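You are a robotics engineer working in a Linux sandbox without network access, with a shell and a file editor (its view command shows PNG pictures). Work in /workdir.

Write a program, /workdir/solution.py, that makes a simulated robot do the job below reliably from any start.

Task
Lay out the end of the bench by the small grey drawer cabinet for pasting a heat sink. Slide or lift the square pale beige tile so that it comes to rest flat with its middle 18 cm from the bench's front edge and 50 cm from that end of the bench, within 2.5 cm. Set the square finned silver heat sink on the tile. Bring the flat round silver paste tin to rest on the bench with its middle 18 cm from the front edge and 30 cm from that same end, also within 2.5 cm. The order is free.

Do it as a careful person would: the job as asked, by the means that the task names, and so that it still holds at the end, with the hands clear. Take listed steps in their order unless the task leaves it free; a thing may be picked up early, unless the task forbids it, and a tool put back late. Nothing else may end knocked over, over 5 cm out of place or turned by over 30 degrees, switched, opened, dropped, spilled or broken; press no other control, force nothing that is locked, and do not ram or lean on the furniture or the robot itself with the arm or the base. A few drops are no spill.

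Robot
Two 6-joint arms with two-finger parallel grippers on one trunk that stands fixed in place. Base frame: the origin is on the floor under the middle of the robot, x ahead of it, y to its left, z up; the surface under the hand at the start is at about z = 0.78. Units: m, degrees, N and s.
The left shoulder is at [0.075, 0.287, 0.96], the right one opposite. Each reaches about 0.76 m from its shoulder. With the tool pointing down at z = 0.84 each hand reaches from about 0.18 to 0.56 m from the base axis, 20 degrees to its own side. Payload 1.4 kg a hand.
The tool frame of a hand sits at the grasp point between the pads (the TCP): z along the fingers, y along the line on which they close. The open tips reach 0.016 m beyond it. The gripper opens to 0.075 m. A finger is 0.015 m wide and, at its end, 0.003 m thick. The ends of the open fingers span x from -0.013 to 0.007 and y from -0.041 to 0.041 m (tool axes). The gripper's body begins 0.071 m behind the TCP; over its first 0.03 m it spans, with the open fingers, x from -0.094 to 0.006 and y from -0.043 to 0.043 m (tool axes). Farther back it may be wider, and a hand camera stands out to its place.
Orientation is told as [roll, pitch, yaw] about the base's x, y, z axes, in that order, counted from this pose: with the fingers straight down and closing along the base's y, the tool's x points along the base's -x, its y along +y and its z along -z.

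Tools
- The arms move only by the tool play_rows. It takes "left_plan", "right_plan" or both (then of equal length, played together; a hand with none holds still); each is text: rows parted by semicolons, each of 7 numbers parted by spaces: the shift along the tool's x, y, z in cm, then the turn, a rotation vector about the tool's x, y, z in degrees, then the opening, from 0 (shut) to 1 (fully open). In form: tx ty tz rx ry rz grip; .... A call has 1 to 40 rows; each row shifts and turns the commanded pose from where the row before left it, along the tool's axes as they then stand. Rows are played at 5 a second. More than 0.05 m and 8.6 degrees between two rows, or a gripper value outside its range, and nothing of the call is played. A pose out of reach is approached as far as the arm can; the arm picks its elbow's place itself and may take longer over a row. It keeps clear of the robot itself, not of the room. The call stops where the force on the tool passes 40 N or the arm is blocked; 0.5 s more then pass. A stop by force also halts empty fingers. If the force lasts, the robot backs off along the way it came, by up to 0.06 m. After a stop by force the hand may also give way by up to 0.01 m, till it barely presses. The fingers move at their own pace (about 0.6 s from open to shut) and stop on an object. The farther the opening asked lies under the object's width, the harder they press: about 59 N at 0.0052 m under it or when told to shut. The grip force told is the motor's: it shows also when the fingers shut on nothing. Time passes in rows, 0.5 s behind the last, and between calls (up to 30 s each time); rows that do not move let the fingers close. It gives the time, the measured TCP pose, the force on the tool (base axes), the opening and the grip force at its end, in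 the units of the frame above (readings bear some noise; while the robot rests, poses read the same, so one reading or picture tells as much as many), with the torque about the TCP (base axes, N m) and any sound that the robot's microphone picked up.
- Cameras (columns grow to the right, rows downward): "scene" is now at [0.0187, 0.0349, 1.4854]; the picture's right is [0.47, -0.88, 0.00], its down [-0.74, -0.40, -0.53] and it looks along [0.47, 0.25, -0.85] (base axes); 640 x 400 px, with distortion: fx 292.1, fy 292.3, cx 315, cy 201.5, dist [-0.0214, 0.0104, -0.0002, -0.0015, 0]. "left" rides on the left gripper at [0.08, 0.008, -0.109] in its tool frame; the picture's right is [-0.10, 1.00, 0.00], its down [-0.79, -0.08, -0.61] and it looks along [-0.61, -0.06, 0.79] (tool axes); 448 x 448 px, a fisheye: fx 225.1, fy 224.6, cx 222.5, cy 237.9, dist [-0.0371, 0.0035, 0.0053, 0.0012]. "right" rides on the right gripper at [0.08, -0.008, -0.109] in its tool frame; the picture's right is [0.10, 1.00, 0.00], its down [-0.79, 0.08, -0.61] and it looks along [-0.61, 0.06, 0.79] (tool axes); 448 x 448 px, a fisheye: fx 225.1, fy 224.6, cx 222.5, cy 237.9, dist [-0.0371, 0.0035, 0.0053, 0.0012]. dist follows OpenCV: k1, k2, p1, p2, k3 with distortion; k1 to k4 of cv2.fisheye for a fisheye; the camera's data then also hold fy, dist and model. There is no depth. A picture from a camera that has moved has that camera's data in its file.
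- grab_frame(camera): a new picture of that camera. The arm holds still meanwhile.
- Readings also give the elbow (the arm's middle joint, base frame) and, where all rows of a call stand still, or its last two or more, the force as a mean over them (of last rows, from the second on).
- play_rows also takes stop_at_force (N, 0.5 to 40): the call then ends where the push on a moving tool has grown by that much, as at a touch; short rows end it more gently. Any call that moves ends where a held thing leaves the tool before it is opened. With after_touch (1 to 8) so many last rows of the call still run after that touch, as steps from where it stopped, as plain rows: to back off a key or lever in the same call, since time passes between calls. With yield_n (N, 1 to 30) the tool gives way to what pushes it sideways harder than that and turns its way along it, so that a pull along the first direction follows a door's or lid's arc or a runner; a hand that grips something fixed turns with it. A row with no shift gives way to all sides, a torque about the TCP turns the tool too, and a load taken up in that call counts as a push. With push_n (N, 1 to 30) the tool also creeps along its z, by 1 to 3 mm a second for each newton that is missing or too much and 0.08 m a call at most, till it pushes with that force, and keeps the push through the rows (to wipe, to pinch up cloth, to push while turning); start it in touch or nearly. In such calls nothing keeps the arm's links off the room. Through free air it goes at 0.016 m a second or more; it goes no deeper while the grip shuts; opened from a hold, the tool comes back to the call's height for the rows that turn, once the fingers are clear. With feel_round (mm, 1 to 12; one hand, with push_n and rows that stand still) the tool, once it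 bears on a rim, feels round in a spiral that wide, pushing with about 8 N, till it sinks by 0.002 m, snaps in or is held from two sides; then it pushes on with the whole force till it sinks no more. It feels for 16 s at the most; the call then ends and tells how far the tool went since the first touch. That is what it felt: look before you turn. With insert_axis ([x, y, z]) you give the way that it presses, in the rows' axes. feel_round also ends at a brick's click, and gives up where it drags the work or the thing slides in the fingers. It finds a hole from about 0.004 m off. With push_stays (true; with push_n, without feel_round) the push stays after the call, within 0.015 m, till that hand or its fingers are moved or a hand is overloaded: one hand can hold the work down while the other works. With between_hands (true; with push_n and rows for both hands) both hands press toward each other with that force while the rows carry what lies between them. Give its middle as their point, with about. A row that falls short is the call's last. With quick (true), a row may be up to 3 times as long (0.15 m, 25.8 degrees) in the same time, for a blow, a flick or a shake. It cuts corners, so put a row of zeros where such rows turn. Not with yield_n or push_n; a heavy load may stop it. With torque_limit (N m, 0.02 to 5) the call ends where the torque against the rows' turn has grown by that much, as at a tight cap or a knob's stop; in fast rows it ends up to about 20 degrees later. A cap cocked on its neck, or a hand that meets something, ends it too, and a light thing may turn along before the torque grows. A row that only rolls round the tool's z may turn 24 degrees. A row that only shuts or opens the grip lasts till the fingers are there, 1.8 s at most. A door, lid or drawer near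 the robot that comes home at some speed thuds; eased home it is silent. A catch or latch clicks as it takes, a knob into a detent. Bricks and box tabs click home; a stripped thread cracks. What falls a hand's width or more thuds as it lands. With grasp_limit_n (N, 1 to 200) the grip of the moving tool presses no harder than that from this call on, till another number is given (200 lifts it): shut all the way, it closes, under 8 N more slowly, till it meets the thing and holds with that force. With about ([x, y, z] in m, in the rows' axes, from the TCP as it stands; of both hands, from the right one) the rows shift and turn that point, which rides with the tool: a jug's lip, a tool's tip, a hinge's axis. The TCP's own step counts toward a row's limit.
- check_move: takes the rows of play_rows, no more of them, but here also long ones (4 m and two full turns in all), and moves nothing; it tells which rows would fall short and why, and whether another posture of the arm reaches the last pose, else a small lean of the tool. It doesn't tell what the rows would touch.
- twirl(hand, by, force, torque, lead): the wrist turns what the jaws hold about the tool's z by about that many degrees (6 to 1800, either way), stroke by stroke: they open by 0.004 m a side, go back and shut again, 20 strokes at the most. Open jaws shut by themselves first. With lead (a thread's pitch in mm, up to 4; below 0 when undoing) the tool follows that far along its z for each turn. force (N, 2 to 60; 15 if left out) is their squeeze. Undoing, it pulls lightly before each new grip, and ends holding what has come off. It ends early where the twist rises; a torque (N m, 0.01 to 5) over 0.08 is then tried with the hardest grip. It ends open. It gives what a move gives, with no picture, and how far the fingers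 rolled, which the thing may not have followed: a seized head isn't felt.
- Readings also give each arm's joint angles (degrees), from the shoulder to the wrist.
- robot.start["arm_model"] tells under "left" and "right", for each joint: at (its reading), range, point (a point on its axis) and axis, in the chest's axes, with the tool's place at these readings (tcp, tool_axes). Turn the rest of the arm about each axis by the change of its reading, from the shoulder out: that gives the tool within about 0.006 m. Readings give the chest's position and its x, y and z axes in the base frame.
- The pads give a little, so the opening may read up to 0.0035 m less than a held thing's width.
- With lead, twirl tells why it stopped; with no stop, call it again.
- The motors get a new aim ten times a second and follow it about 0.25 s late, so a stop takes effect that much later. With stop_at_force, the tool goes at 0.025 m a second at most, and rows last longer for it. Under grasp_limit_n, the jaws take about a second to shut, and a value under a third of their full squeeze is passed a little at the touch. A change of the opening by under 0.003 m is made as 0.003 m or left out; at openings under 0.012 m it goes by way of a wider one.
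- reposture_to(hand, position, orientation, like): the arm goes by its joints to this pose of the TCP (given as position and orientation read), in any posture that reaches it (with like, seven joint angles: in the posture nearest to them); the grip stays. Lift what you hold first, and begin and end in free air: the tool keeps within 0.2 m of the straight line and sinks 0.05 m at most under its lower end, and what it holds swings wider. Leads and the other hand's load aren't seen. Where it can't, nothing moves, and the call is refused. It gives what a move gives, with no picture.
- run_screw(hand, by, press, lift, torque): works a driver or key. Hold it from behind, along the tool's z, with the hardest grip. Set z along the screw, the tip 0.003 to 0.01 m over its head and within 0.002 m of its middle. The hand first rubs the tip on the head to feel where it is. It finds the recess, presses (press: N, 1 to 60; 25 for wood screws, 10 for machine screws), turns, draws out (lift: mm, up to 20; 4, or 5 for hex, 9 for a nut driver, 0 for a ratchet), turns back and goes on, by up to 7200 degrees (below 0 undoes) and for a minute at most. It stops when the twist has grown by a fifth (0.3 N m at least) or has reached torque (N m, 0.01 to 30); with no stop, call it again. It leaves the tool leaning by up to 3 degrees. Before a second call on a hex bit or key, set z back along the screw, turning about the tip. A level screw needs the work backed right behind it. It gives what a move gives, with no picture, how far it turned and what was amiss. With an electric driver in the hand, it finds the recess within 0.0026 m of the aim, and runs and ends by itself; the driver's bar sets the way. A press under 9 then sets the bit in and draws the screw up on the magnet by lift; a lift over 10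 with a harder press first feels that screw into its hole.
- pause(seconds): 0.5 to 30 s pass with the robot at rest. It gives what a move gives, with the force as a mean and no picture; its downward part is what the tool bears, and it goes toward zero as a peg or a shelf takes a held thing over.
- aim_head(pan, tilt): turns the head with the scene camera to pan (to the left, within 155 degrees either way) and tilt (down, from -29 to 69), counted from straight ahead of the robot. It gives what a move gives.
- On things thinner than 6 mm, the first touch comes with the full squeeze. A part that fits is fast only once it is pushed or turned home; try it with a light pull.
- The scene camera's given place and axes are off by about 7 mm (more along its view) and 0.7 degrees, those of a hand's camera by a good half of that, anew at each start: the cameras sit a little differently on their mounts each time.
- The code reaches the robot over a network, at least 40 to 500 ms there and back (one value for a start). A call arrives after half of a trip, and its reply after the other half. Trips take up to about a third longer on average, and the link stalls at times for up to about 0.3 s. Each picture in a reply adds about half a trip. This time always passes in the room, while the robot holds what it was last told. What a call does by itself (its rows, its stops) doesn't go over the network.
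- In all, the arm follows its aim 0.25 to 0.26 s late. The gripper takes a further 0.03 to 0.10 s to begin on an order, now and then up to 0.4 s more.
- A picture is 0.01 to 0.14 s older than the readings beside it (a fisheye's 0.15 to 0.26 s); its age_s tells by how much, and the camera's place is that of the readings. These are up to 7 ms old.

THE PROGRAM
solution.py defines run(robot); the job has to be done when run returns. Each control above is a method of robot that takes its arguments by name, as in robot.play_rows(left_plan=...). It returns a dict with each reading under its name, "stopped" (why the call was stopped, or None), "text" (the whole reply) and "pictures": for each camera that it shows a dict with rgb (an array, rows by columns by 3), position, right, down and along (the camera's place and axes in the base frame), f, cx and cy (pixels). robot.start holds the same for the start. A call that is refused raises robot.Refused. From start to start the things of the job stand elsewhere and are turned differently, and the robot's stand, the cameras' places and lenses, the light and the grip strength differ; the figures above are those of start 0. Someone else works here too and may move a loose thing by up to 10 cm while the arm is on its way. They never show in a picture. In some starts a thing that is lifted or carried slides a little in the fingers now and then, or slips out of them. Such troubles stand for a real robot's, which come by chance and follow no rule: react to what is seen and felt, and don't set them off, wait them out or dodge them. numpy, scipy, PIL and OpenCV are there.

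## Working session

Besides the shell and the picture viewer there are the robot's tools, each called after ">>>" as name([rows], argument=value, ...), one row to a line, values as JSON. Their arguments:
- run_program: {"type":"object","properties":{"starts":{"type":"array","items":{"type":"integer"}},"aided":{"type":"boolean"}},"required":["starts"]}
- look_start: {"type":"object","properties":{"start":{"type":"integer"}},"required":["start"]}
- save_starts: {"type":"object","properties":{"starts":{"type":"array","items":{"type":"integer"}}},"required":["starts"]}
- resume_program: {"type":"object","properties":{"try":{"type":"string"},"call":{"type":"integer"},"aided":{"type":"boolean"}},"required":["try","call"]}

Start 0 reads:
time: 0.0
left_position: [0.2551, 0.0988, 1.017]
left_orientation: [0.1, -0.3, -0.2]
left_wrist_force: [0.8, 0.2, 0.0]
left_wrist_torque: [0.0, 0.01, 0.01]
left_opening: 0.075
left_grip_force: 0.1
left_joint angles: [40.2, 9.3, 0.0, 86.1, 84.5, 90.3, 40.0]
left_elbow: [0.108, 0.26, 1.221]
right_position: [0.3045, -0.1335, 1.0091]
right_orientation: [0.4, 0.1, 0.2]
right_wrist_force: [-0.1, -0.8, -1.0]
right_wrist_torque: [-0.03, -0.01, -0.02]
right_opening: 0.075
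right_grip_force: 0.0
right_joint angles: [29.8, 13.7, 0.0, 82.6, 83.6, 89.6, 29.6]
right_elbow: [0.132, -0.2589, 1.216]
chest position: [0.0, 0.0002, 0.96]
chest axes: [[1.0, -0.0004, 0.0], [0.0004, 1.0, 0.0], [0.0, 0.0, 1.0]]
head pan, tilt: [28.3, 57.7]
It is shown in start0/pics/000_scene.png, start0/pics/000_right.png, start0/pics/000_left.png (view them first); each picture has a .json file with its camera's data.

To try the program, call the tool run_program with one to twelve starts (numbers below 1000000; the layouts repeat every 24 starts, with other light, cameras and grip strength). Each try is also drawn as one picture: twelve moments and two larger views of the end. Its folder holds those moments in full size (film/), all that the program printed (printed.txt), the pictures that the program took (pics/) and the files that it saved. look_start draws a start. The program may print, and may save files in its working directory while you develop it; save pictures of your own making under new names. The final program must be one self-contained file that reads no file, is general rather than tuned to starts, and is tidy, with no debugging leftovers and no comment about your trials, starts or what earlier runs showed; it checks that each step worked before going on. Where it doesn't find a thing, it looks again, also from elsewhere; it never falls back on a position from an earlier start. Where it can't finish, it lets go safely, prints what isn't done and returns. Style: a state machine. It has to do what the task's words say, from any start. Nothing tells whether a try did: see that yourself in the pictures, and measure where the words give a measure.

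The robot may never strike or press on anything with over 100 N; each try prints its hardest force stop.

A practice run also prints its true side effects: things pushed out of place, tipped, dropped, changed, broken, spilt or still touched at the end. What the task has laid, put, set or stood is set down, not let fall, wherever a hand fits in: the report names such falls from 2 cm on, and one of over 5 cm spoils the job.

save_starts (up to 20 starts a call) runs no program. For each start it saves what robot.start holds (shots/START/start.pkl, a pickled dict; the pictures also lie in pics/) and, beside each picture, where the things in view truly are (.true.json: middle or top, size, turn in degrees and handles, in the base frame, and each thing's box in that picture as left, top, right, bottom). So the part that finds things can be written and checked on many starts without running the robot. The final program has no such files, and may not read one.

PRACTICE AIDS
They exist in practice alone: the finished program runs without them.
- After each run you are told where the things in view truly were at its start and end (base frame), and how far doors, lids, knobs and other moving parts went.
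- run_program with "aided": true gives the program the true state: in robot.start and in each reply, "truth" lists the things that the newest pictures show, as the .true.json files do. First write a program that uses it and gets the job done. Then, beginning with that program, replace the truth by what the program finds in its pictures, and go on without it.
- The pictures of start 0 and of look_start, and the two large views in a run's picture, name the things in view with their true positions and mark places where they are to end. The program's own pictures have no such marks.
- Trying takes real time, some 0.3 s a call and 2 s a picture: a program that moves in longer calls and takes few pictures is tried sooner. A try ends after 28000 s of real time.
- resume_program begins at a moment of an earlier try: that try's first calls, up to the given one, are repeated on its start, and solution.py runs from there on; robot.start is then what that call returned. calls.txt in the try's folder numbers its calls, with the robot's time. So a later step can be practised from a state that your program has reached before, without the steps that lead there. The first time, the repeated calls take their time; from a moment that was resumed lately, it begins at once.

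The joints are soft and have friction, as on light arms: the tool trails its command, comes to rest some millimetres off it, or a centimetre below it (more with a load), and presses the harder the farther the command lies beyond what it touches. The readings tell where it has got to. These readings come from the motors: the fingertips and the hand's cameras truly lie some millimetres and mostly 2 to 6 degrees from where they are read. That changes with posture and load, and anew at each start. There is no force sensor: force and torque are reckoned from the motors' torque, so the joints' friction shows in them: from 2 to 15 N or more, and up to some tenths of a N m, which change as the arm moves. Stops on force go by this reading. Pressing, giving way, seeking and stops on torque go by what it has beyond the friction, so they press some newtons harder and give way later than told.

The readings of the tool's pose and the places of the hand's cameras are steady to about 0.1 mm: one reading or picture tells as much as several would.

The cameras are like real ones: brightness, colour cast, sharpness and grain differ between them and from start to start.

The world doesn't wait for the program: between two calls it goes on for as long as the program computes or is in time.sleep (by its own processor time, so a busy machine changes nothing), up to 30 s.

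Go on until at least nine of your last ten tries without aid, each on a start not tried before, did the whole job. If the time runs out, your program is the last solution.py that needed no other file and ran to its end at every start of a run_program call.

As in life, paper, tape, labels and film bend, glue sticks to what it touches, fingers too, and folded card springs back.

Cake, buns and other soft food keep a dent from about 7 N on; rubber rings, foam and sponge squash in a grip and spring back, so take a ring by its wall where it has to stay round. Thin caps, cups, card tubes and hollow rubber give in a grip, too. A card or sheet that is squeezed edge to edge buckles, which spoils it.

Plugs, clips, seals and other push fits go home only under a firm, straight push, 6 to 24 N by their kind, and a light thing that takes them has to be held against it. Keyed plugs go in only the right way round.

```bash
cd /workdir; ls -laR . | head -50; cat start0/pics/*.json; nproc; free -g; python3 -V; python3 -c "import cv2, numpy, scipy; print(cv2.__version__, numpy.__version__, scipy.__version__)"; pip list 2>/dev/null
```

```text
.:
total 16
drwxr-xr-x  4 agent agent 4096 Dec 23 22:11 .
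drwxr-xr-x 22 root  root  4096 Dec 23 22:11 ..
drwxr-xr-x  2 agent agent 4096 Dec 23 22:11 pics
drwxr-xr-x  3 agent agent 4096 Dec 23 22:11 start0

./pics:
total 8
drwxr-xr-x 2 agent agent 4096 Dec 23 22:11 .
drwxr-xr-x 4 agent agent 4096 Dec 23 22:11 ..

./start0:
total 12
drwxr-xr-x 3 agent agent 4096 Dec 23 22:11 .
drwxr-xr-x 4 agent agent 4096 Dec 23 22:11 ..
drwxr-xr-x 2 agent agent 4096 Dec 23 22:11 pics

./start0/pics:
total 940
drwxr-xr-x 2 agent agent   4096 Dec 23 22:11 .
drwxr-xr-x 3 agent agent   4096 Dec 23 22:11 ..
-rw-r--r-- 1 agent agent    275 Jan  1  1970 000_left.json
-rw-r--r-- 1 agent agent 251600 Jan  1  1970 000_left.png
-rw-r--r-- 1 agent agent    274 Jan  1  1970 000_right.json
-rw-r--r-- 1 agent agent 315787 Jan  1  1970 000_right.png
-rw-r--r-- 1 agent agent    278 Jan  1  1970 000_scene.json
-rw-r--r-- 1 agent agent 365596 Jan  1  1970 000_scene.png
{"position": [0.1745, 0.1072, 1.1258], "right": [0.1025, 0.9947, 0.0014], "down": [0.7844, -0.0818, 0.6148], "along": [0.6116, -0.0619, -0.7887], "f": 225.1, "cx": 222.5, "cy": 237.9, "fy": 224.6, "dist": [-0.0371, 0.0035, 0.0053, 0.0012], "model": "fisheye", "age_s": 0.243}{"position": [0.2249, -0.1421, 1.1188], "right": [-0.0996, 0.995, 0.0062], "down": [0.7887, 0.0751, 0.6102], "along": [0.6067, 0.0657, -0.7922], "f": 225.1, "cx": 222.5, "cy": 237.9, "fy": 224.6, "dist": [-0.0371, 0.0035, 0.0053, 0.0012], "model": "fisheye", "age_s": 0.218}{"position": [0.0187, 0.0349, 1.4854], "right": [0.4744, -0.8803, 0.0], "down": [-0.7442, -0.4011, -0.5341], "along": [0.4702, 0.2534, -0.8454], "f": 292.1, "cx": 315.0, "cy": 201.5, "fy": 292.3, "dist": [-0.0214, 0.0104, -0.0002, -0.0015, 0], "model": "radial", "age_s": 0.044}2
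               total        used        free      shared  buff/cache   available
Mem:               3           0           3           0           0           3
Swap:              0           0           0
Python 3.13.15
4.12.0 2.3.5 1.16.1
```

View /workdir/start0/pics/000_scene.png

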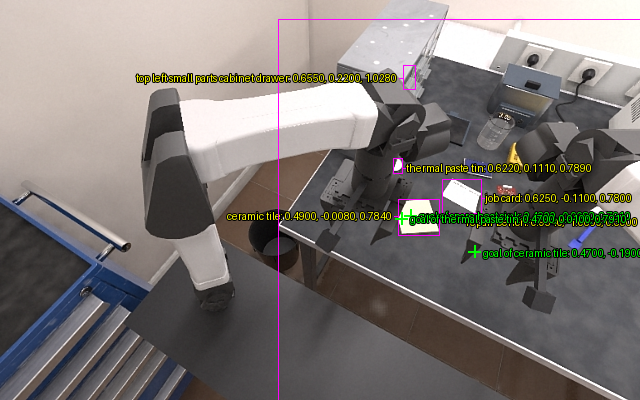

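View /workdir/start0/pics/000_left.png

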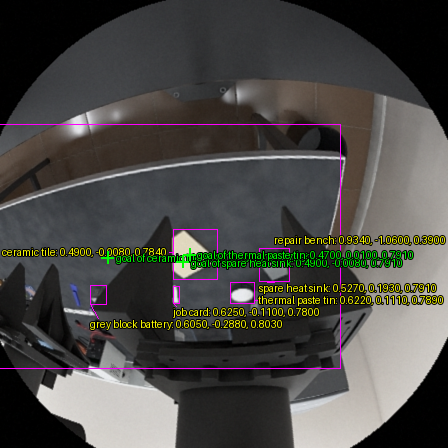

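View /workdir/start0/pics/000_right.png

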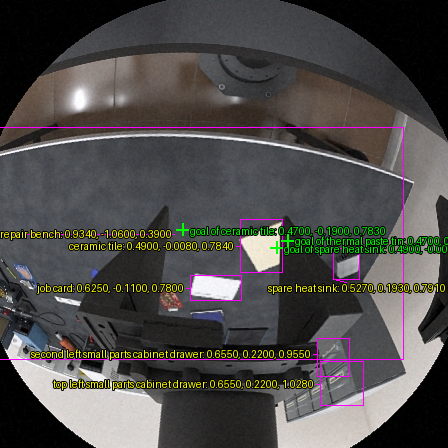

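>>> save_starts(starts=[0,1,2,3,4,5,6,7,8,9,10,11,12,13,14,15,16,17,18,19])

```text
shots/0: start.pkl, pics/000_scene.true.json, pics/000_right.true.json, pics/000_left.true.json
shots/1: start.pkl, pics/000_scene.true.json, pics/000_right.true.json, pics/000_left.true.json
shots/2: start.pkl, pics/000_scene.true.json, pics/000_right.true.json, pics/000_left.true.json
shots/3: start.pkl, pics/000_scene.true.json, pics/000_right.true.json, pics/000_left.true.json
shots/4: start.pkl, pics/000_scene.true.json, pics/000_right.true.json, pics/000_left.true.json
shots/5: start.pkl, pics/000_scene.true.json, pics/000_right.true.json, pics/000_left.true.json
shots/6: start.pkl, pics/000_scene.true.json, pics/000_right.true.json, pics/000_left.true.json
shots/7: start.pkl, pics/000_scene.true.json, pics/000_right.true.json, pics/000_left.true.json
shots/8: start.pkl, pics/000_scene.true.json, pics/000_right.true.json, pics/000_left.true.json
shots/9: start.pkl, pics/000_scene.true.json, pics/000_right.true.json, pics/000_left.true.json
shots/10: start.pkl, pics/000_scene.true.json, pics/000_right.true.json, pics/000_left.true.json
shots/11: start.pkl, pics/000_scene.true.json, pics/000_right.true.json, pics/000_left.true.json
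shots/12: start.pkl, pics/000_scene.true.json, pics/000_right.true.json, pics/000_left.true.json
shots/13: start.pkl, pics/000_scene.true.json, pics/000_right.true.json, pics/000_left.true.json
shots/14: start.pkl, pics/000_scene.true.json, pics/000_right.true.json, pics/000_left.true.json
shots/15: start.pkl, pics/000_scene.true.json, pics/000_right.true.json, pics/000_left.true.json
shots/16: start.pkl, pics/000_scene.true.json, pics/000_right.true.json, pics/000_left.true.json
shots/17: start.pkl, pics/000_scene.true.json, pics/000_right.true.json, pics/000_left.true.json
shots/18: start.pkl, pics/000_scene.true.json, pics/000_right.true.json, pics/000_left.true.json
shots/19: start.pkl, pics/000_scene.true.json, pics/000_right.true.json, pics/000_left.true.json
```

>>> look_start(start=1)

```text
time: 0.0
left_position: [0.3091, 0.1265, 0.9603]
left_orientation: [-1.0, -0.5, -0.1]
left_wrist_force: [0.6, -0.4, 0.6]
left_wrist_torque: [-0.02, -0.01, -0.01]
left_opening: 0.0749
left_grip_force: 0.1
left_joint angles: [30.4, 14.3, 0.0, 92.8, 72.0, 89.4, 30.3]
left_elbow: [0.1331, 0.257, 1.2161]
right_position: [0.3037, -0.1403, 0.9596]
right_orientation: [0.4, -0.2, -0.1]
right_wrist_force: [0.0, 0.0, -0.3]
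right_wrist_torque: [0.02, -0.02, -0.06]
right_opening: 0.0749
right_grip_force: 0.0
right_joint angles: [28.9, 12.3, 0.0, 95.6, 71.8, 89.8, 29.0]
right_elbow: [0.1269, -0.2628, 1.2178]
chest position: [0.0, 0.0, 0.9599]
chest axes: [[1.0, -0.0004, 0.0], [0.0004, 1.0, 0.0], [0.0, 0.0, 1.0]]
head pan, tilt: [10.5, 65.3]
pictures: runs/002_start1/pics/000_scene.png, runs/002_start1/pics/000_right.png, runs/002_start1/pics/000_left.png
```

>>> save_starts(starts=[20,21,22,23])

```text
shots/20: start.pkl, pics/000_scene.true.json, pics/000_right.true.json, pics/000_left.true.json
shots/21: start.pkl, pics/000_scene.true.json, pics/000_right.true.json, pics/000_left.true.json
shots/22: start.pkl, pics/000_scene.true.json, pics/000_right.true.json, pics/000_left.true.json
shots/23: start.pkl, pics/000_scene.true.json, pics/000_right.true.json, pics/000_left.true.json
```

```bash
cd /workdir; ls shots/0 shots/0/pics; cat shots/0/pics/*.true.json; python3 -c "
import pickle
d=pickle.load(open('shots/0/start.pkl','rb'))
for k,v in d.items():
    if k=='pictures':
        for c,p in v.items(): print(c,{a:(b if a!='rgb' else b.shape) for a,b in p.items()})
    else: print(repr(k),repr(v))
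"
```

```text
shots/0:
pics
start.pkl

shots/0/pics:
000_left.json
000_left.png
000_left.true.json
000_right.json
000_right.png
000_right.true.json
000_scene.json
000_scene.png
000_scene.true.json
{"time_s": 0.0, "things": [{"name": "ceramic tile", "centre": [0.49, -0.008, 0.784], "size": [0.1, 0.1, 0.008], "yaw": -57.0, "tilt": 0, "foot_top_z": [0.78, 0.788], "box": [173, 229, 217, 279]}, {"name": "repair bench", "centre": [0.934, -1.06, 0.39], "size": [1.288, 2.74, 0.78], "yaw": 180.0, "tilt": 0, "foot_top_z": [0.0, 0.78], "box": [-19, 124, 340, 368]}, {"name": "spare heat sink", "centre": [0.527, 0.193, 0.791], "size": [0.06, 0.06, 0.023], "yaw": 118.0, "tilt": 0, "foot_top_z": [0.78, 0.803], "box": [259, 248, 289, 281]}, {"name": "thermal paste tin", "centre": [0.622, 0.111, 0.789], "size": [0.055, 0.055, 0.018], "yaw": 130.0, "tilt": 0, "foot_top_z": [0.78, 0.797], "box": [230, 282, 254, 303]}, {"name": "job card", "centre": [0.625, -0.11, 0.78], "size": [0.105, 0.074, 0.001], "yaw": -99.0, "tilt": 0, "foot_top_z": [0.78, 0.781], "box": [173, 286, 179, 303]}, {"name": "grey block battery", "centre": [0.605, -0.288, 0.803], "size": [0.017, 0.026, 0.046], "yaw": -172.0, "tilt": 0, "foot_top_z": [0.78, 0.826], "box": [90, 285, 106, 304]}, {"name": "top left small parts cabinet drawer", "centre": [0.655, 0.22, 1.028], "handles": [[0.655, 0.137, 1.043]], "moves": "slides", "axis": [0.0, -1.0, 0.0], "now": 0.0, "shut_open": [0.0, 0.125]}, {"name": "second left small parts cabinet drawer", "centre": [0.655, 0.22, 0.955], "handles": [[0.655, 0.137, 0.97]], "moves": "slides", "axis": [0.0, -1.0, 0.0], "now": 0.0, "shut_open": [0.0, 0.125]}]}{"time_s": 0.0, "things": [{"name": "ceramic tile", "centre": [0.49, -0.008, 0.784], "size": [0.1, 0.1, 0.008], "yaw": -57.0, "tilt": 0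, "foot_top_z": [0.78, 0.788], "box": [240, 219, 282, 272]}, {"name": "repair bench", "centre": [0.934, -1.06, 0.39], "size": [1.288, 2.74, 0.78], "yaw": 180.0, "tilt": 0, "foot_top_z": [0.0, 0.78], "box": [-16, 127, 403, 359]}, {"name": "spare heat sink", "centre": [0.527, 0.193, 0.791], "size": [0.06, 0.06, 0.023], "yaw": 118.0, "tilt": 0, "foot_top_z": [0.78, 0.803], "box": [333, 248, 359, 279]}, {"name": "thermal paste tin", "centre": [0.622, 0.111, 0.789], "size": [0.055, 0.055, 0.018], "yaw": 130.0, "tilt": 0, "foot_top_z": [0.78, 0.797]}, {"name": "job card", "centre": [0.625, -0.11, 0.78], "size": [0.105, 0.074, 0.001], "yaw": -99.0, "tilt": 0, "foot_top_z": [0.78, 0.781], "box": [190, 275, 241, 300]}, {"name": "grey block battery", "centre": [0.605, -0.288, 0.803], "size": [0.017, 0.026, 0.046], "yaw": -172.0, "tilt": 0, "foot_top_z": [0.78, 0.826]}, {"name": "top left small parts cabinet drawer", "centre": [0.655, 0.22, 1.028], "handles": [[0.655, 0.137, 1.043]], "moves": "slides", "axis": [0.0, -1.0, 0.0], "now": 0.0, "shut_open": [0.0, 0.125], "box": [320, 361, 363, 405]}, {"name": "second left small parts cabinet drawer", "centre": [0.655, 0.22, 0.955], "handles": [[0.655, 0.137, 0.97]], "moves": "slides", "axis": [0.0, -1.0, 0.0], "now": 0.0, "shut_open": [0.0, 0.125], "box": [317, 338, 349, 376]}]}{"time_s": 0.0, "things": [{"name": "ceramic tile", "centre": [0.49, -0.008, 0.784], "size": [0.1, 0.1, 0.008], "yaw": -57.0, "tilt": 0, "foot_top_z": [0.78, 0.788], "box": [398, 199, 439, 235]}, {"name": "repair bench", "centre": [0.934, -1.06, 0.39], "size": [1.288, 2.74, 0.78], "yaw": 180.0, "tilt": 0, "foot_top_z": [0.0, 0.78], "box": [278, 19, 645, 407]}, {"name": "spare heat sink", "centre": [0.527, 0.193, 0.791], "size": [0.06, 0.06, 0.023], "yaw": 118.0,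 "tilt": 0, "foot_top_z": [0.78, 0.803]}, {"name": "thermal paste tin", "centre": [0.622, 0.111, 0.789], "size": [0.055, 0.055, 0.018], "yaw": 130.0, "tilt": 0, "foot_top_z": [0.78, 0.797], "box": [393, 158, 402, 173]}, {"name": "job card", "centre": [0.625, -0.11, 0.78], "size": [0.105, 0.074, 0.001], "yaw": -99.0, "tilt": 0, "foot_top_z": [0.78, 0.781], "box": [442, 179, 481, 213]}, {"name": "grey block battery", "centre": [0.605, -0.288, 0.803], "size": [0.017, 0.026, 0.046], "yaw": -172.0, "tilt": 0, "foot_top_z": [0.78, 0.826]}, {"name": "top left small parts cabinet drawer", "centre": [0.655, 0.22, 1.028], "handles": [[0.655, 0.137, 1.043]], "moves": "slides", "axis": [0.0, -1.0, 0.0], "now": 0.0, "shut_open": [0.0, 0.125], "box": [403, 65, 415, 89]}, {"name": "second left small parts cabinet drawer", "centre": [0.655, 0.22, 0.955], "handles": [[0.655, 0.137, 0.97]], "moves": "slides", "axis": [0.0, -1.0, 0.0], "now": 0.0, "shut_open": [0.0, 0.125]}]}'stopped' None
'text' 'time: 0.0\nleft_position: [0.2551, 0.0988, 1.017]\nleft_orientation: [0.1, -0.3, -0.2]\nleft_wrist_force: [0.8, 0.2, 0.0]\nleft_wrist_torque: [0.0, 0.01, 0.01]\nleft_opening: 0.075\nleft_grip_force: 0.1\nleft_joint angles: [40.2, 9.3, 0.0, 86.1, 84.5, 90.3, 40.0]\nleft_elbow: [0.108, 0.26, 1.221]\nright_position: [0.3045, -0.1335, 1.0091]\nright_orientation: [0.4, 0.1, 0.2]\nright_wrist_force: [-0.1, -0.8, -1.0]\nright_wrist_torque: [-0.03, -0.01, -0.02]\nright_opening: 0.075\nright_grip_force: 0.0\nright_joint angles: [29.8, 13.7, 0.0, 82.6, 83.6, 89.6, 29.6]\nright_elbow: [0.132, -0.2589, 1.216]\nchest position: [0.0, 0.0002, 0.96]\nchest axes: [[1.0, -0.0004, 0.0], [0.0004, 1.0, 0.0], [0.0, 0.0, 1.0]]\nhead pan, tilt: [28.3, 57.7]'
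'time' 0.0
'left_position' [0.2551, 0.0988, 1.017]
'left_orientation' [0.1, -0.3, -0.2]
'left_wrist_force' [0.8, 0.2, 0.0]
'left_wrist_torque' [0.0, 0.01, 0.01]
'left_opening' 0.075
'left_grip_force' 0.1
'left_joint angles' [40.2, 9.3, 0.0, 86.1, 84.5, 90.3, 40.0]
'left_elbow' [0.108, 0.26, 1.221]
'right_position' [0.3045, -0.1335, 1.0091]
'right_orientation' [0.4, 0.1, 0.2]
'right_wrist_force' [-0.1, -0.8, -1.0]
'right_wrist_torque' [-0.03, -0.01, -0.02]
'right_opening' 0.075
'right_grip_force' 0.0
'right_joint angles' [29.8, 13.7, 0.0, 82.6, 83.6, 89.6, 29.6]
'right_elbow' [0.132, -0.2589, 1.216]
'chest position' [0.0, 0.0002, 0.96]
'chest axes' [[1.0, -0.0004, 0.0], [0.0004, 1.0, 0.0], [0.0, 0.0, 1.0]]
'head pan, tilt' [28.3, 57.7]
scene {'position': array([0.0187, 0.0349, 1.4854]), 'right': array([ 0.4744, -0.8803,  0.    ]), 'down': array([-0.7442, -0.4011, -0.5341]), 'along': array([ 0.4702,  0.2534, -0.8454]), 'f': 292.1, 'cx': 315.0, 'cy': 201.5, 'fy': 292.3, 'dist': array([-0.0214,  0.0104, -0.0002, -0.0015,  0.    ]), 'model': 'radial', 'age_s': 0.044, 'rgb': (400, 640, 3)}
right {'position': array([ 0.2249, -0.1421,  1.1188]), 'right': array([-0.0996,  0.995 ,  0.0062]), 'down': array([0.7887, 0.0751, 0.6102]), 'along': array([ 0.6067,  0.0657, -0.7922]), 'f': 225.1, 'cx': 222.5, 'cy': 237.9, 'fy': 224.6, 'dist': array([-0.0371,  0.0035,  0.0053,  0.0012]), 'model': 'fisheye', 'age_s': 0.218, 'rgb': (448, 448, 3)}
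left {'position': array([0.1745, 0.1072, 1.1258]), 'right': array([0.1025, 0.9947, 0.0014]), 'down': array([ 0.7844, -0.0818,  0.6148]), 'along': array([ 0.6116, -0.0619, -0.7887]), 'f': 225.1, 'cx': 222.5, 'cy': 237.9, 'fy': 224.6, 'dist': array([-0.0371,  0.0035,  0.0053,  0.0012]), 'model': 'fisheye', 'age_s': 0.243, 'rgb': (448, 448, 3)}
'arm_model' {'left': {'at': [40.23, 9.25, 0.0, 86.09, 84.54, 90.28, 40.01], 'range': [[-148.0, 173.0], [-88.0, 118.0], [0.0, 0.0], [2.0, 175.0], [-88.0, 88.0], [2.0, 178.0], [-118.0, 118.0]], 'point': [[0.06, 0.3, -0.0409], [0.0753, 0.2871, 0.0], [0.0753, 0.2871, 0.0], [0.1077, 0.2597, 0.2606], [0.2982, 0.0985, 0.2975], [0.3284, 0.0729, 0.2236], [0.2985, 0.0985, 0.1882]], 'axis': [[0.0, 0.0, -1.0], [0.6458, 0.7635, 0.0], [0.0, 0.0, 0.0], [0.6458, 0.7635, 0.0], [0.6458, 0.7635, 0.0], [0.7635, -0.6458, 0.002], [-0.0046, -0.0025, 1.0]], 'slides': [False, False, False, False, False, False, False], 'tcp': [0.2551, 0.099, 0.057], 'tool_axes': [[-1.0, 0.0038, -0.0046], [0.0037, 1.0, 0.0025], [0.0046, 0.0025, -1.0]]}, 'right': {'at': [29.83, 13.72, 0.0, 82.57, 83.61, 89.61, 29.64], 'range': [[-148.0, 173.0], [-88.0, 118.0], [0.0, 0.0], [2.0, 175.0], [-88.0, 88.0], [2.0, 178.0], [-118.0, 118.0]], 'point': [[0.06, -0.3, -0.0409], [0.0773, -0.29, 0.0], [0.0773, -0.29, 0.0], [0.1317, -0.2589, 0.2565], [0.3486, -0.1345, 0.2893], [0.383, -0.1148, 0.2153], [0.3487, -0.1342, 0.18]], 'axis': [[0.0, 0.0, 1.0], [-0.4974, 0.8675, 0.0], [0.0, 0.0, 0.0], [-0.4974, 0.8675, 0.0], [-0.4974, 0.8675, 0.0], [-0.8675, -0.4974, -0.0017], [-0.0019, 0.0068, -1.0]], 'slides': [False, False, False, False, False, False, False], 'tcp': [0.3044, -0.1334, 0.0491], 'tool_axes': [[-1.0, -0.0034, 0.0019], [-0.0033, 1.0, 0.0068], [-0.0019, 0.0068, -1.0]]}}
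```

View /workdir/runs/002_start1/pics/000_scene.png

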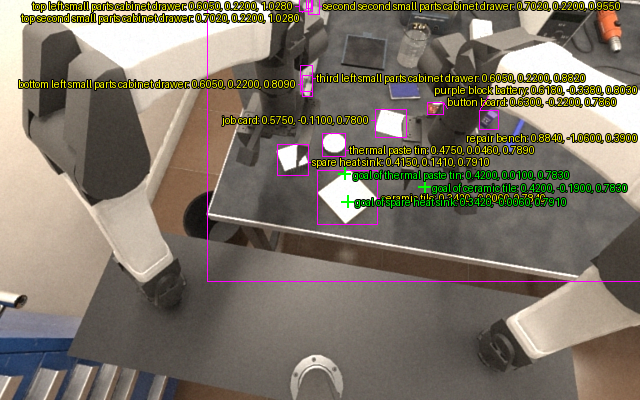

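```bash
cd /workdir; cat > tab.py <<'E'
import json,pickle,glob
for s in range(24):
    T={}
    for c in ['scene','left','right']:
        for t in json.load(open(f'shots/{s}/pics/000_{c}.true.json'))['things']: T[t['name']]=t
    d=pickle.load(open(f'shots/{s}/start.pkl','rb'))
    print(s,d['left_position'],d['right_position'],d['head pan, tilt'],d['chest position'])
    for n,t in T.items():
        if 'drawer' in n and not 'top left' in n: continue
        print('    ',n,t['centre'],t.get('size'),t.get('yaw'),t.get('tilt'))
E
python3 tab.py
python3 - <<'E'
from PIL import Image
import os
os.makedirs('/workdir/v',exist_ok=True)
import pickle
for k in range(4):
    M=Image.new('RGB',(1920,800))
    for i in range(6):
        d=pickle.load(open(f'/workdir/shots/{k*6+i}/start.pkl','rb'))
        M.paste(Image.fromarray(d['pictures']['scene']['rgb']),((i%3)*640,(i//3)*400))
    M.save(f'/workdir/v/m{k}.png')
E
```

```text
0 [0.2551, 0.0988, 1.017] [0.3045, -0.1335, 1.0091] [28.3, 57.7] [0.0, 0.0002, 0.96]
     ceramic tile [0.49, -0.008, 0.784] [0.1, 0.1, 0.008] -57.0 0
     repair bench [0.934, -1.06, 0.39] [1.288, 2.74, 0.78] 180.0 0
     spare heat sink [0.527, 0.193, 0.791] [0.06, 0.06, 0.023] 118.0 0
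     thermal paste tin [0.622, 0.111, 0.789] [0.055, 0.055, 0.018] 130.0 0
     job card [0.625, -0.11, 0.78] [0.105, 0.074, 0.001] -99.0 0
     grey block battery [0.605, -0.288, 0.803] [0.017, 0.026, 0.046] -172.0 0
     top left small parts cabinet drawer [0.655, 0.22, 1.028] None None None
1 [0.3091, 0.1265, 0.9603] [0.3037, -0.1403, 0.9596] [10.5, 65.3] [0.0, 0.0, 0.9599]
     ceramic tile [0.342, -0.006, 0.784] [0.1, 0.1, 0.008] 139.0 0
     repair bench [0.884, -1.06, 0.39] [1.288, 2.74, 0.78] 180.0 0
     spare heat sink [0.415, 0.141, 0.791] [0.06, 0.06, 0.023] 122.0 0
     thermal paste tin [0.475, 0.046, 0.789] [0.055, 0.055, 0.018] -55.0 0
     top left small parts cabinet drawer [0.605, 0.22, 1.028] None None None
     job card [0.575, -0.11, 0.78] [0.105, 0.074, 0.001] -99.0 0
     grey block battery [0.555, -0.288, 0.803] [0.017, 0.026, 0.046] -172.0 0
     button board [0.63, -0.22, 0.786] [0.07, 0.05, 0.012] -163.0 0
     purple block battery [0.618, -0.338, 0.803] [0.017, 0.026, 0.046] 142.0 0
     green block battery [0.655, -0.295, 0.803] [0.017, 0.026, 0.046] -155.0 0
2 [0.3361, 0.2016, 0.9596] [0.2548, -0.094, 1.0088] [-1.4, 60.4] [-0.0001, 0.0001, 0.96]
     ceramic tile [0.405, 0.049, 0.784] [0.1, 0.1, 0.008] -117.0 0
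     repair bench [0.934, -1.01, 0.39] [1.288, 2.74, 0.78] 180.0 0
     spare heat sink [0.54, 0.194, 0.791] [0.06, 0.06, 0.023] -116.0 0
     thermal paste tin [0.575, 0.101, 0.789] [0.055, 0.055, 0.018] -106.0 0
     top left small parts cabinet drawer [0.655, 0.27, 1.028] None None None
     job card [0.625, -0.06, 0.78] [0.105, 0.074, 0.001] -99.0 0
     grey block battery [0.605, -0.238, 0.803] [0.017, 0.026, 0.046] -172.0 0
3 [0.2825, 0.1812, 1.0145] [0.2672, -0.0489, 0.9585] [17.8, 64.7] [-0.0001, -0.0001, 0.9601]
     ceramic tile [0.333, 0.068, 0.784] [0.1, 0.1, 0.008] 138.0 0
     repair bench [0.884, -1.01, 0.39] [1.288, 2.74, 0.78] 180.0 0
     spare heat sink [0.439, 0.304, 0.791] [0.06, 0.06, 0.023] -25.0 0
     thermal paste tin [0.454, 0.177, 0.789] [0.055, 0.055, 0.018] -54.0 0
     top left small parts cabinet drawer [0.605, 0.27, 1.028] None None None
     job card [0.575, -0.06, 0.78] [0.105, 0.074, 0.001] -99.0 0
     grey block battery [0.555, -0.238, 0.803] [0.017, 0.026, 0.046] -172.0 0
     button board [0.63, -0.17, 0.786] [0.07, 0.05, 0.012] -163.0 0
4 [0.2472, 0.114, 1.021] [0.3124, -0.1161, 0.9812] [10.6, 61.0] [-0.0, 0.0001, 0.96]
     ceramic tile [0.477, -0.046, 0.784] [0.1, 0.1, 0.008] 53.0 0
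     repair bench [0.934, -1.01, 0.39] [1.288, 2.74, 0.78] 180.0 0
     spare heat sink [0.556, 0.277, 0.791] [0.06, 0.06, 0.023] 91.0 0
     thermal paste tin [0.518, 0.13, 0.789] [0.055, 0.055, 0.018] -142.0 0
     job card [0.625, -0.06, 0.78] [0.105, 0.074, 0.001] -99.0 0
     button board [0.68, -0.17, 0.786] [0.07, 0.05, 0.012] -163.0 0
     top left small parts cabinet drawer [0.655, 0.27, 1.028] None None None
5 [0.3022, 0.2523, 0.9585] [0.3205, -0.0963, 0.9597] [16.8, 56.2] [0.0001, -0.0, 0.9599]
     ceramic tile [0.346, 0.067, 0.784] [0.1, 0.1, 0.008] 26.0 0
     repair bench [0.884, -1.01, 0.39] [1.288, 2.74, 0.78] 180.0 0
     spare heat sink [0.493, 0.281, 0.791] [0.06, 0.06, 0.023] -70.0 0
     thermal paste tin [0.475, 0.166, 0.789] [0.055, 0.055, 0.018] 19.0 0
     top left small parts cabinet drawer [0.605, 0.27, 1.028] None None None
     job card [0.575, -0.06, 0.78] [0.105, 0.074, 0.001] -99.0 0
     spare capacitor [0.61, 0.231, 0.872] [0.032, 0.016, 0.016] 171.0 15
     grey block battery [0.555, -0.238, 0.803] [0.017, 0.026, 0.046] -172.0 0
     button board [0.63, -0.17, 0.786] [0.07, 0.05, 0.012] -163.0 0
     purple block battery [0.618, -0.288, 0.803] [0.017, 0.026, 0.046] 142.0 0
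     green block battery [0.655, -0.245, 0.803] [0.017, 0.026, 0.046] -155.0 0
6 [0.3058, 0.1361, 0.984] [0.3457, -0.1862, 0.9596] [-0.4, 55.3] [-0.0001, -0.0, 0.9601]
     ceramic tile [0.291, -0.044, 0.784] [0.1, 0.1, 0.008] -76.0 0
     repair bench [0.884, -1.06, 0.39] [1.288, 2.74, 0.78] 180.0 0
     spare heat sink [0.501, 0.207, 0.791] [0.06, 0.06, 0.023] -98.0 0
     thermal paste tin [0.542, 0.03, 0.789] [0.055, 0.055, 0.018] 9.0 0
     grey block battery [0.555, -0.288, 0.803] [0.017, 0.026, 0.046] -172.0 0
     job card [0.575, -0.11, 0.78] [0.105, 0.074, 0.001] -99.0 0
     top left small parts cabinet drawer [0.605, 0.22, 1.028] None None None
     spare capacitor [0.61, 0.181, 0.872] [0.032, 0.016, 0.016] 171.0 15
     button board [0.63, -0.22, 0.786] [0.07, 0.05, 0.012] -163.0 0
     purple block battery [0.618, -0.338, 0.803] [0.017, 0.026, 0.046] 142.0 0
     green block battery [0.655, -0.295, 0.803] [0.017, 0.026, 0.046] -155.0 0
     ink pad [0.69, -0.12, 0.785] [0.056, 0.084, 0.011] -167.0 0
     paste spreader [0.6, -0.42, 0.784] [0.12, 0.022, 0.009] 156.0 0
7 [0.3497, 0.1861, 0.9601] [0.302, -0.1418, 0.9595] [3.4, 58.0] [0.0001, -0.0, 0.9601]
     ceramic tile [0.407, 0.058, 0.784] [0.1, 0.1, 0.008] 60.0 0
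     repair bench [0.884, -1.06, 0.39] [1.288, 2.74, 0.78] 180.0 0
     spare heat sink [0.485, 0.196, 0.791] [0.06, 0.06, 0.023] -25.0 0
     thermal paste tin [0.532, 0.043, 0.789] [0.055, 0.055, 0.018] 78.0 0
     top left small parts cabinet drawer [0.605, 0.22, 1.028] None None None
     spare capacitor [0.61, 0.181, 0.872] [0.032, 0.016, 0.016] 171.0 15
     job card [0.575, -0.11, 0.78] [0.105, 0.074, 0.001] -99.0 0
     grey block battery [0.555, -0.288, 0.803] [0.017, 0.026, 0.046] -172.0 0
     button board [0.63, -0.22, 0.786] [0.07, 0.05, 0.012] -163.0 0
8 [0.3058, 0.1307, 0.9927] [0.3121, -0.1152, 0.9599] [-6.0, 67.1] [0.0, 0.0001, 0.96]
     ceramic tile [0.413, -0.017, 0.784] [0.1, 0.1, 0.008] -66.0 0
     repair bench [0.984, -1.06, 0.39] [1.288, 2.74, 0.78] 180.0 0
     spare heat sink [0.598, 0.275, 0.791] [0.06, 0.06, 0.023] -84.0 0
     thermal paste tin [0.601, 0.056, 0.789] [0.055, 0.055, 0.018] 154.0 0
     job card [0.675, -0.11, 0.78] [0.105, 0.074, 0.001] -99.0 0
     top left small parts cabinet drawer [0.705, 0.22, 1.028] None None None
     grey block battery [0.655, -0.288, 0.803] [0.017, 0.026, 0.046] -172.0 0
9 [0.3459, 0.1912, 0.9596] [0.3173, -0.1043, 0.984] [-3.0, 63.0] [0.0001, 0.0, 0.9601]
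     ceramic tile [0.363, -0.003, 0.784] [0.1, 0.1, 0.008] -24.0 0
     repair bench [0.934, -1.06, 0.39] [1.288, 2.74, 0.78] 180.0 0
     spare heat sink [0.52, 0.247, 0.791] [0.06, 0.06, 0.023] 145.0 0
     thermal paste tin [0.606, 0.088, 0.789] [0.055, 0.055, 0.018] -18.0 0
     top left small parts cabinet drawer [0.655, 0.22, 1.028] None None None
     job card [0.625, -0.11, 0.78] [0.105, 0.074, 0.001] -99.0 0
     grey block battery [0.605, -0.288, 0.803] [0.017, 0.026, 0.046] -172.0 0
     button board [0.68, -0.22, 0.786] [0.07, 0.05, 0.012] -163.0 0
10 [0.3046, 0.1361, 1.0183] [0.2604, -0.078, 1.0108] [18.3, 54.9] [0.0002, 0.0002, 0.9601]
     ceramic tile [0.388, 0.103, 0.784] [0.1, 0.1, 0.008] -33.0 0
     repair bench [0.934, -1.06, 0.39] [1.288, 2.74, 0.78] 180.0 0
     spare heat sink [0.525, 0.216, 0.791] [0.06, 0.06, 0.023] -174.0 0
     thermal paste tin [0.545, 0.026, 0.789] [0.055, 0.055, 0.018] -176.0 0
     top left small parts cabinet drawer [0.655, 0.22, 1.028] None None None
     job card [0.625, -0.11, 0.78] [0.105, 0.074, 0.001] -99.0 0
11 [0.3386, 0.2669, 0.9595] [0.287, -0.4242, 0.9894] [16.0, 52.7] [0.0001, -0.0001, 0.9599]
     ceramic tile [0.45, -0.052, 0.784] [0.1, 0.1, 0.008] -52.0 0
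     repair bench [0.934, -1.01, 0.39] [1.288, 2.74, 0.78] 180.0 0
     spare heat sink [0.465, 0.319, 0.791] [0.06, 0.06, 0.023] -110.0 0
     thermal paste tin [0.558, 0.249, 0.789] [0.055, 0.055, 0.018] 160.0 0
     top left small parts cabinet drawer [0.655, 0.27, 1.028] None None None
     spare capacitor [0.66, 0.272, 0.872] [0.032, 0.016, 0.016] 24.0 15
     grey block battery [0.605, -0.238, 0.803] [0.017, 0.026, 0.046] -172.0 0
     paste spreader [0.65, -0.37, 0.784] [0.12, 0.022, 0.009] 156.0 0
12 [0.3017, 0.1449, 0.9844] [0.3411, -0.1971, 0.9593] [21.8, 67.1] [-0.0001, 0.0002, 0.9601]
     ceramic tile [0.319, -0.013, 0.784] [0.1, 0.1, 0.008] 149.0 0
     repair bench [0.884, -1.06, 0.39] [1.288, 2.74, 0.78] 180.0 0
     spare heat sink [0.429, 0.128, 0.791] [0.06, 0.06, 0.023] 8.0 0
     thermal paste tin [0.485, 0.023, 0.789] [0.055, 0.055, 0.018] 65.0 0
     grey block battery [0.555, -0.288, 0.803] [0.017, 0.026, 0.046] -172.0 0
     job card [0.575, -0.11, 0.78] [0.105, 0.074, 0.001] -99.0 0
     top left small parts cabinet drawer [0.605, 0.22, 1.028] None None None
     spare capacitor [0.61, 0.181, 0.872] [0.032, 0.016, 0.016] 171.0 15
     button board [0.63, -0.22, 0.786] [0.07, 0.05, 0.012] -163.0 0
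     purple block battery [0.618, -0.338, 0.803] [0.017, 0.026, 0.046] 142.0 0
     green block battery [0.655, -0.295, 0.803] [0.017, 0.026, 0.046] -155.0 0
     paste spreader [0.6, -0.42, 0.784] [0.12, 0.022, 0.009] 156.0 0
     ink pad [0.69, -0.12, 0.785] [0.056, 0.084, 0.011] -167.0 0
13 [0.3401, 0.203, 0.9592] [0.3244, -0.0795, 0.9597] [-1.4, 68.8] [-0.0001, -0.0, 0.96]
     ceramic tile [0.377, 0.073, 0.784] [0.1, 0.1, 0.008] 172.0 0
     repair bench [0.934, -1.06, 0.39] [1.288, 2.74, 0.78] 180.0 0
     spare heat sink [0.508, 0.258, 0.791] [0.06, 0.06, 0.023] 166.0 0
     thermal paste tin [0.511, 0.155, 0.789] [0.055, 0.055, 0.018] 70.0 0
     top left small parts cabinet drawer [0.655, 0.22, 1.028] None None None
     job card [0.625, -0.11, 0.78] [0.105, 0.074, 0.001] -99.0 0
     grey block battery [0.605, -0.288, 0.803] [0.017, 0.026, 0.046] -172.0 0
     button board [0.68, -0.22, 0.786] [0.07, 0.05, 0.012] -163.0 0
14 [0.3034, 0.1385, 1.0036] [0.318, -0.0971, 0.9597] [25.4, 68.8] [0.0, 0.0001, 0.9598]
     ceramic tile [0.317, 0.086, 0.784] [0.1, 0.1, 0.008] 131.0 0
     repair bench [0.884, -1.06, 0.39] [1.288, 2.74, 0.78] -180.0 0
     spare heat sink [0.443, 0.209, 0.791] [0.06, 0.06, 0.023] -86.0 0
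     thermal paste tin [0.508, 0.027, 0.789] [0.055, 0.055, 0.018] 106.0 0
     top left small parts cabinet drawer [0.605, 0.22, 1.028] None None None
     job card [0.575, -0.11, 0.78] [0.105, 0.074, 0.001] -99.0 0
     grey block battery [0.555, -0.288, 0.803] [0.017, 0.026, 0.046] -172.0 0
     button board [0.63, -0.22, 0.786] [0.07, 0.05, 0.012] -163.0 0
     ink pad [0.69, -0.12, 0.785] [0.056, 0.084, 0.011] -167.0 0
     purple block battery [0.618, -0.338, 0.803] [0.017, 0.026, 0.046] 142.0 0
     green block battery [0.655, -0.295, 0.803] [0.017, 0.026, 0.046] -155.0 0
15 [0.3208, 0.2298, 0.9585] [0.2656, -0.062, 0.9596] [-1.8, 58.2] [0.0, 0.0, 0.96]
     ceramic tile [0.343, 0.012, 0.784] [0.1, 0.1, 0.008] -148.0 0
     repair bench [0.934, -1.01, 0.39] [1.288, 2.74, 0.78] 180.0 0
     spare heat sink [0.516, 0.264, 0.791] [0.06, 0.06, 0.023] 34.0 0
     thermal paste tin [0.472, 0.161, 0.789] [0.055, 0.055, 0.018] 77.0 0
     top left small parts cabinet drawer [0.655, 0.27, 1.028] None None None
     job card [0.625, -0.06, 0.78] [0.105, 0.074, 0.001] -99.0 0
     grey block battery [0.605, -0.238, 0.803] [0.017, 0.026, 0.046] -172.0 0
16 [0.2573, 0.0914, 1.0071] [0.3095, -0.1213, 0.9896] [-0.5, 68.7] [-0.0001, 0.0, 0.9601]
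     ceramic tile [0.432, -0.008, 0.784] [0.1, 0.1, 0.008] -116.0 0
     repair bench [0.934, -1.06, 0.39] [1.288, 2.74, 0.78] 180.0 0
     spare heat sink [0.557, 0.158, 0.791] [0.06, 0.06, 0.023] -12.0 0
     thermal paste tin [0.581, 0.072, 0.789] [0.055, 0.055, 0.018] 82.0 0
     job card [0.625, -0.11, 0.78] [0.105, 0.074, 0.001] -99.0 0
     grey block battery [0.605, -0.288, 0.803] [0.017, 0.026, 0.046] -172.0 0
     top left small parts cabinet drawer [0.655, 0.22, 1.028] None None None
     button board [0.68, -0.22, 0.786] [0.07, 0.05, 0.012] -163.0 0
17 [0.2916, 0.1617, 1.0138] [0.2637, -0.0665, 1.0026] [-0.1, 44.3] [-0.0001, -0.0001, 0.96]
     ceramic tile [0.547, -0.015, 0.784] [0.1, 0.1, 0.008] -180.0 0
     repair bench [0.984, -1.06, 0.39] [1.288, 2.74, 0.78] 180.0 0
     spare heat sink [0.591, 0.271, 0.791] [0.06, 0.06, 0.023] -160.0 0
     thermal paste tin [0.63, 0.111, 0.789] [0.055, 0.055, 0.018] -170.0 0
     top left small parts cabinet drawer [0.705, 0.22, 1.028] None None None
18 [0.3384, 0.2061, 0.9598] [0.308, -0.1264, 0.9597] [16.6, 60.2] [0.0, -0.0, 0.9601]
     ceramic tile [0.372, -0.062, 0.784] [0.1, 0.1, 0.008] 1.0 0
     repair bench [0.934, -1.06, 0.39] [1.288, 2.74, 0.78] 180.0 0
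     spare heat sink [0.56, 0.273, 0.791] [0.06, 0.06, 0.023] 112.0 0
     thermal paste tin [0.544, 0.159, 0.789] [0.055, 0.055, 0.018] -162.0 0
     top left small parts cabinet drawer [0.655, 0.22, 1.028] None None None
     job card [0.625, -0.11, 0.78] [0.105, 0.074, 0.001] -99.0 0
     grey block battery [0.605, -0.288, 0.803] [0.017, 0.026, 0.046] -172.0 0
     button board [0.68, -0.22, 0.786] [0.07, 0.05, 0.012] -163.0 0
     purple block battery [0.668, -0.338, 0.803] [0.017, 0.026, 0.046] 142.0 0
19 [0.3034, 0.1377, 0.989] [0.2611, -0.0776, 1.009] [28.8, 62.1] [-0.0, 0.0001, 0.9601]
     ceramic tile [0.403, 0.063, 0.784] [0.1, 0.1, 0.008] 123.0 0
     repair bench [0.934, -1.06, 0.39] [1.288, 2.74, 0.78] 180.0 0
     spare heat sink [0.559, 0.215, 0.791] [0.06, 0.06, 0.023] 96.0 0
     thermal paste tin [0.524, 0.074, 0.789] [0.055, 0.055, 0.018] 106.0 0
     top left small parts cabinet drawer [0.655, 0.22, 1.028] None None None
     job card [0.625, -0.11, 0.78] [0.105, 0.074, 0.001] -99.0 0
     grey block battery [0.605, -0.288, 0.803] [0.017, 0.026, 0.046] -172.0 0
20 [0.3474, 0.2422, 0.9594] [0.2884, -0.4208, 0.9576] [23.6, 66.5] [0.0, 0.0001, 0.9599]
     ceramic tile [0.341, -0.004, 0.784] [0.1, 0.1, 0.008] 92.0 0
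     repair bench [0.934, -1.01, 0.39] [1.288, 2.74, 0.78] 180.0 0
     spare heat sink [0.508, 0.323, 0.791] [0.06, 0.06, 0.023] -180.0 0
     thermal paste tin [0.53, 0.214, 0.789] [0.055, 0.055, 0.018] -179.0 0
     top left small parts cabinet drawer [0.655, 0.27, 1.028] None None None
     spare capacitor [0.66, 0.231, 0.872] [0.032, 0.016, 0.016] 171.0 15
     grey block battery [0.605, -0.238, 0.803] [0.017, 0.026, 0.046] -172.0 0
     paste spreader [0.65, -0.37, 0.784] [0.12, 0.022, 0.009] 156.0 0
     purple block battery [0.668, -0.288, 0.803] [0.017, 0.026, 0.046] 142.0 0
21 [0.3349, 0.2075, 0.9595] [0.3147, -0.109, 0.9597] [0.3, 62.3] [0.0003, -0.0001, 0.9601]
     ceramic tile [0.465, 0.022, 0.784] [0.1, 0.1, 0.008] -68.0 0
     repair bench [0.934, -1.06, 0.39] [1.288, 2.74, 0.78] 180.0 0
     spare heat sink [0.471, 0.265, 0.791] [0.06, 0.06, 0.023] 95.0 0
     thermal paste tin [0.582, 0.112, 0.789] [0.055, 0.055, 0.018] 155.0 0
     top left small parts cabinet drawer [0.655, 0.22, 1.028] None None None
     job card [0.625, -0.11, 0.78] [0.105, 0.074, 0.001] -99.0 0
     grey block battery [0.605, -0.288, 0.803] [0.017, 0.026, 0.046] -172.0 0
     button board [0.68, -0.22, 0.786] [0.07, 0.05, 0.012] -163.0 0
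     purple block battery [0.668, -0.338, 0.803] [0.017, 0.026, 0.046] 142.0 0
22 [0.3073, 0.25, 1.0274] [0.2715, -0.0329, 0.9596] [33.9, 50.0] [0.0001, -0.0001, 0.9598]
     ceramic tile [0.37, 0.07, 0.784] [0.1, 0.1, 0.008] -137.0 0
     repair bench [0.934, -1.01, 0.39] [1.288, 2.74, 0.78] 180.0 0
     spare heat sink [0.531, 0.291, 0.791] [0.06, 0.06, 0.023] 116.0 0
     thermal paste tin [0.492, 0.183, 0.789] [0.055, 0.055, 0.018] 116.0 0
     top left small parts cabinet drawer [0.655, 0.27, 1.028] None None None
     job card [0.625, -0.06, 0.78] [0.105, 0.074, 0.001] -99.0 0
     grey block battery [0.605, -0.238, 0.803] [0.017, 0.026, 0.046] -172.0 0
23 [0.3555, 0.1738, 0.96] [0.2662, -0.0742, 1.0075] [-1.4, 51.3] [-0.0001, 0.0003, 0.9599]
     ceramic tile [0.426, 0.018, 0.784] [0.1, 0.1, 0.008] 20.0 0
     repair bench [0.934, -1.06, 0.39] [1.288, 2.74, 0.78] 180.0 0
     spare heat sink [0.484, 0.248, 0.791] [0.06, 0.06, 0.023] 90.0 0
     thermal paste tin [0.573, 0.095, 0.789] [0.055, 0.055, 0.018] 34.0 0
     top left small parts cabinet drawer [0.655, 0.22, 1.028] None None None
     job card [0.625, -0.11, 0.78] [0.105, 0.074, 0.001] -99.0 0
     grey block battery [0.605, -0.288, 0.803] [0.017, 0.026, 0.046] -172.0 0
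```

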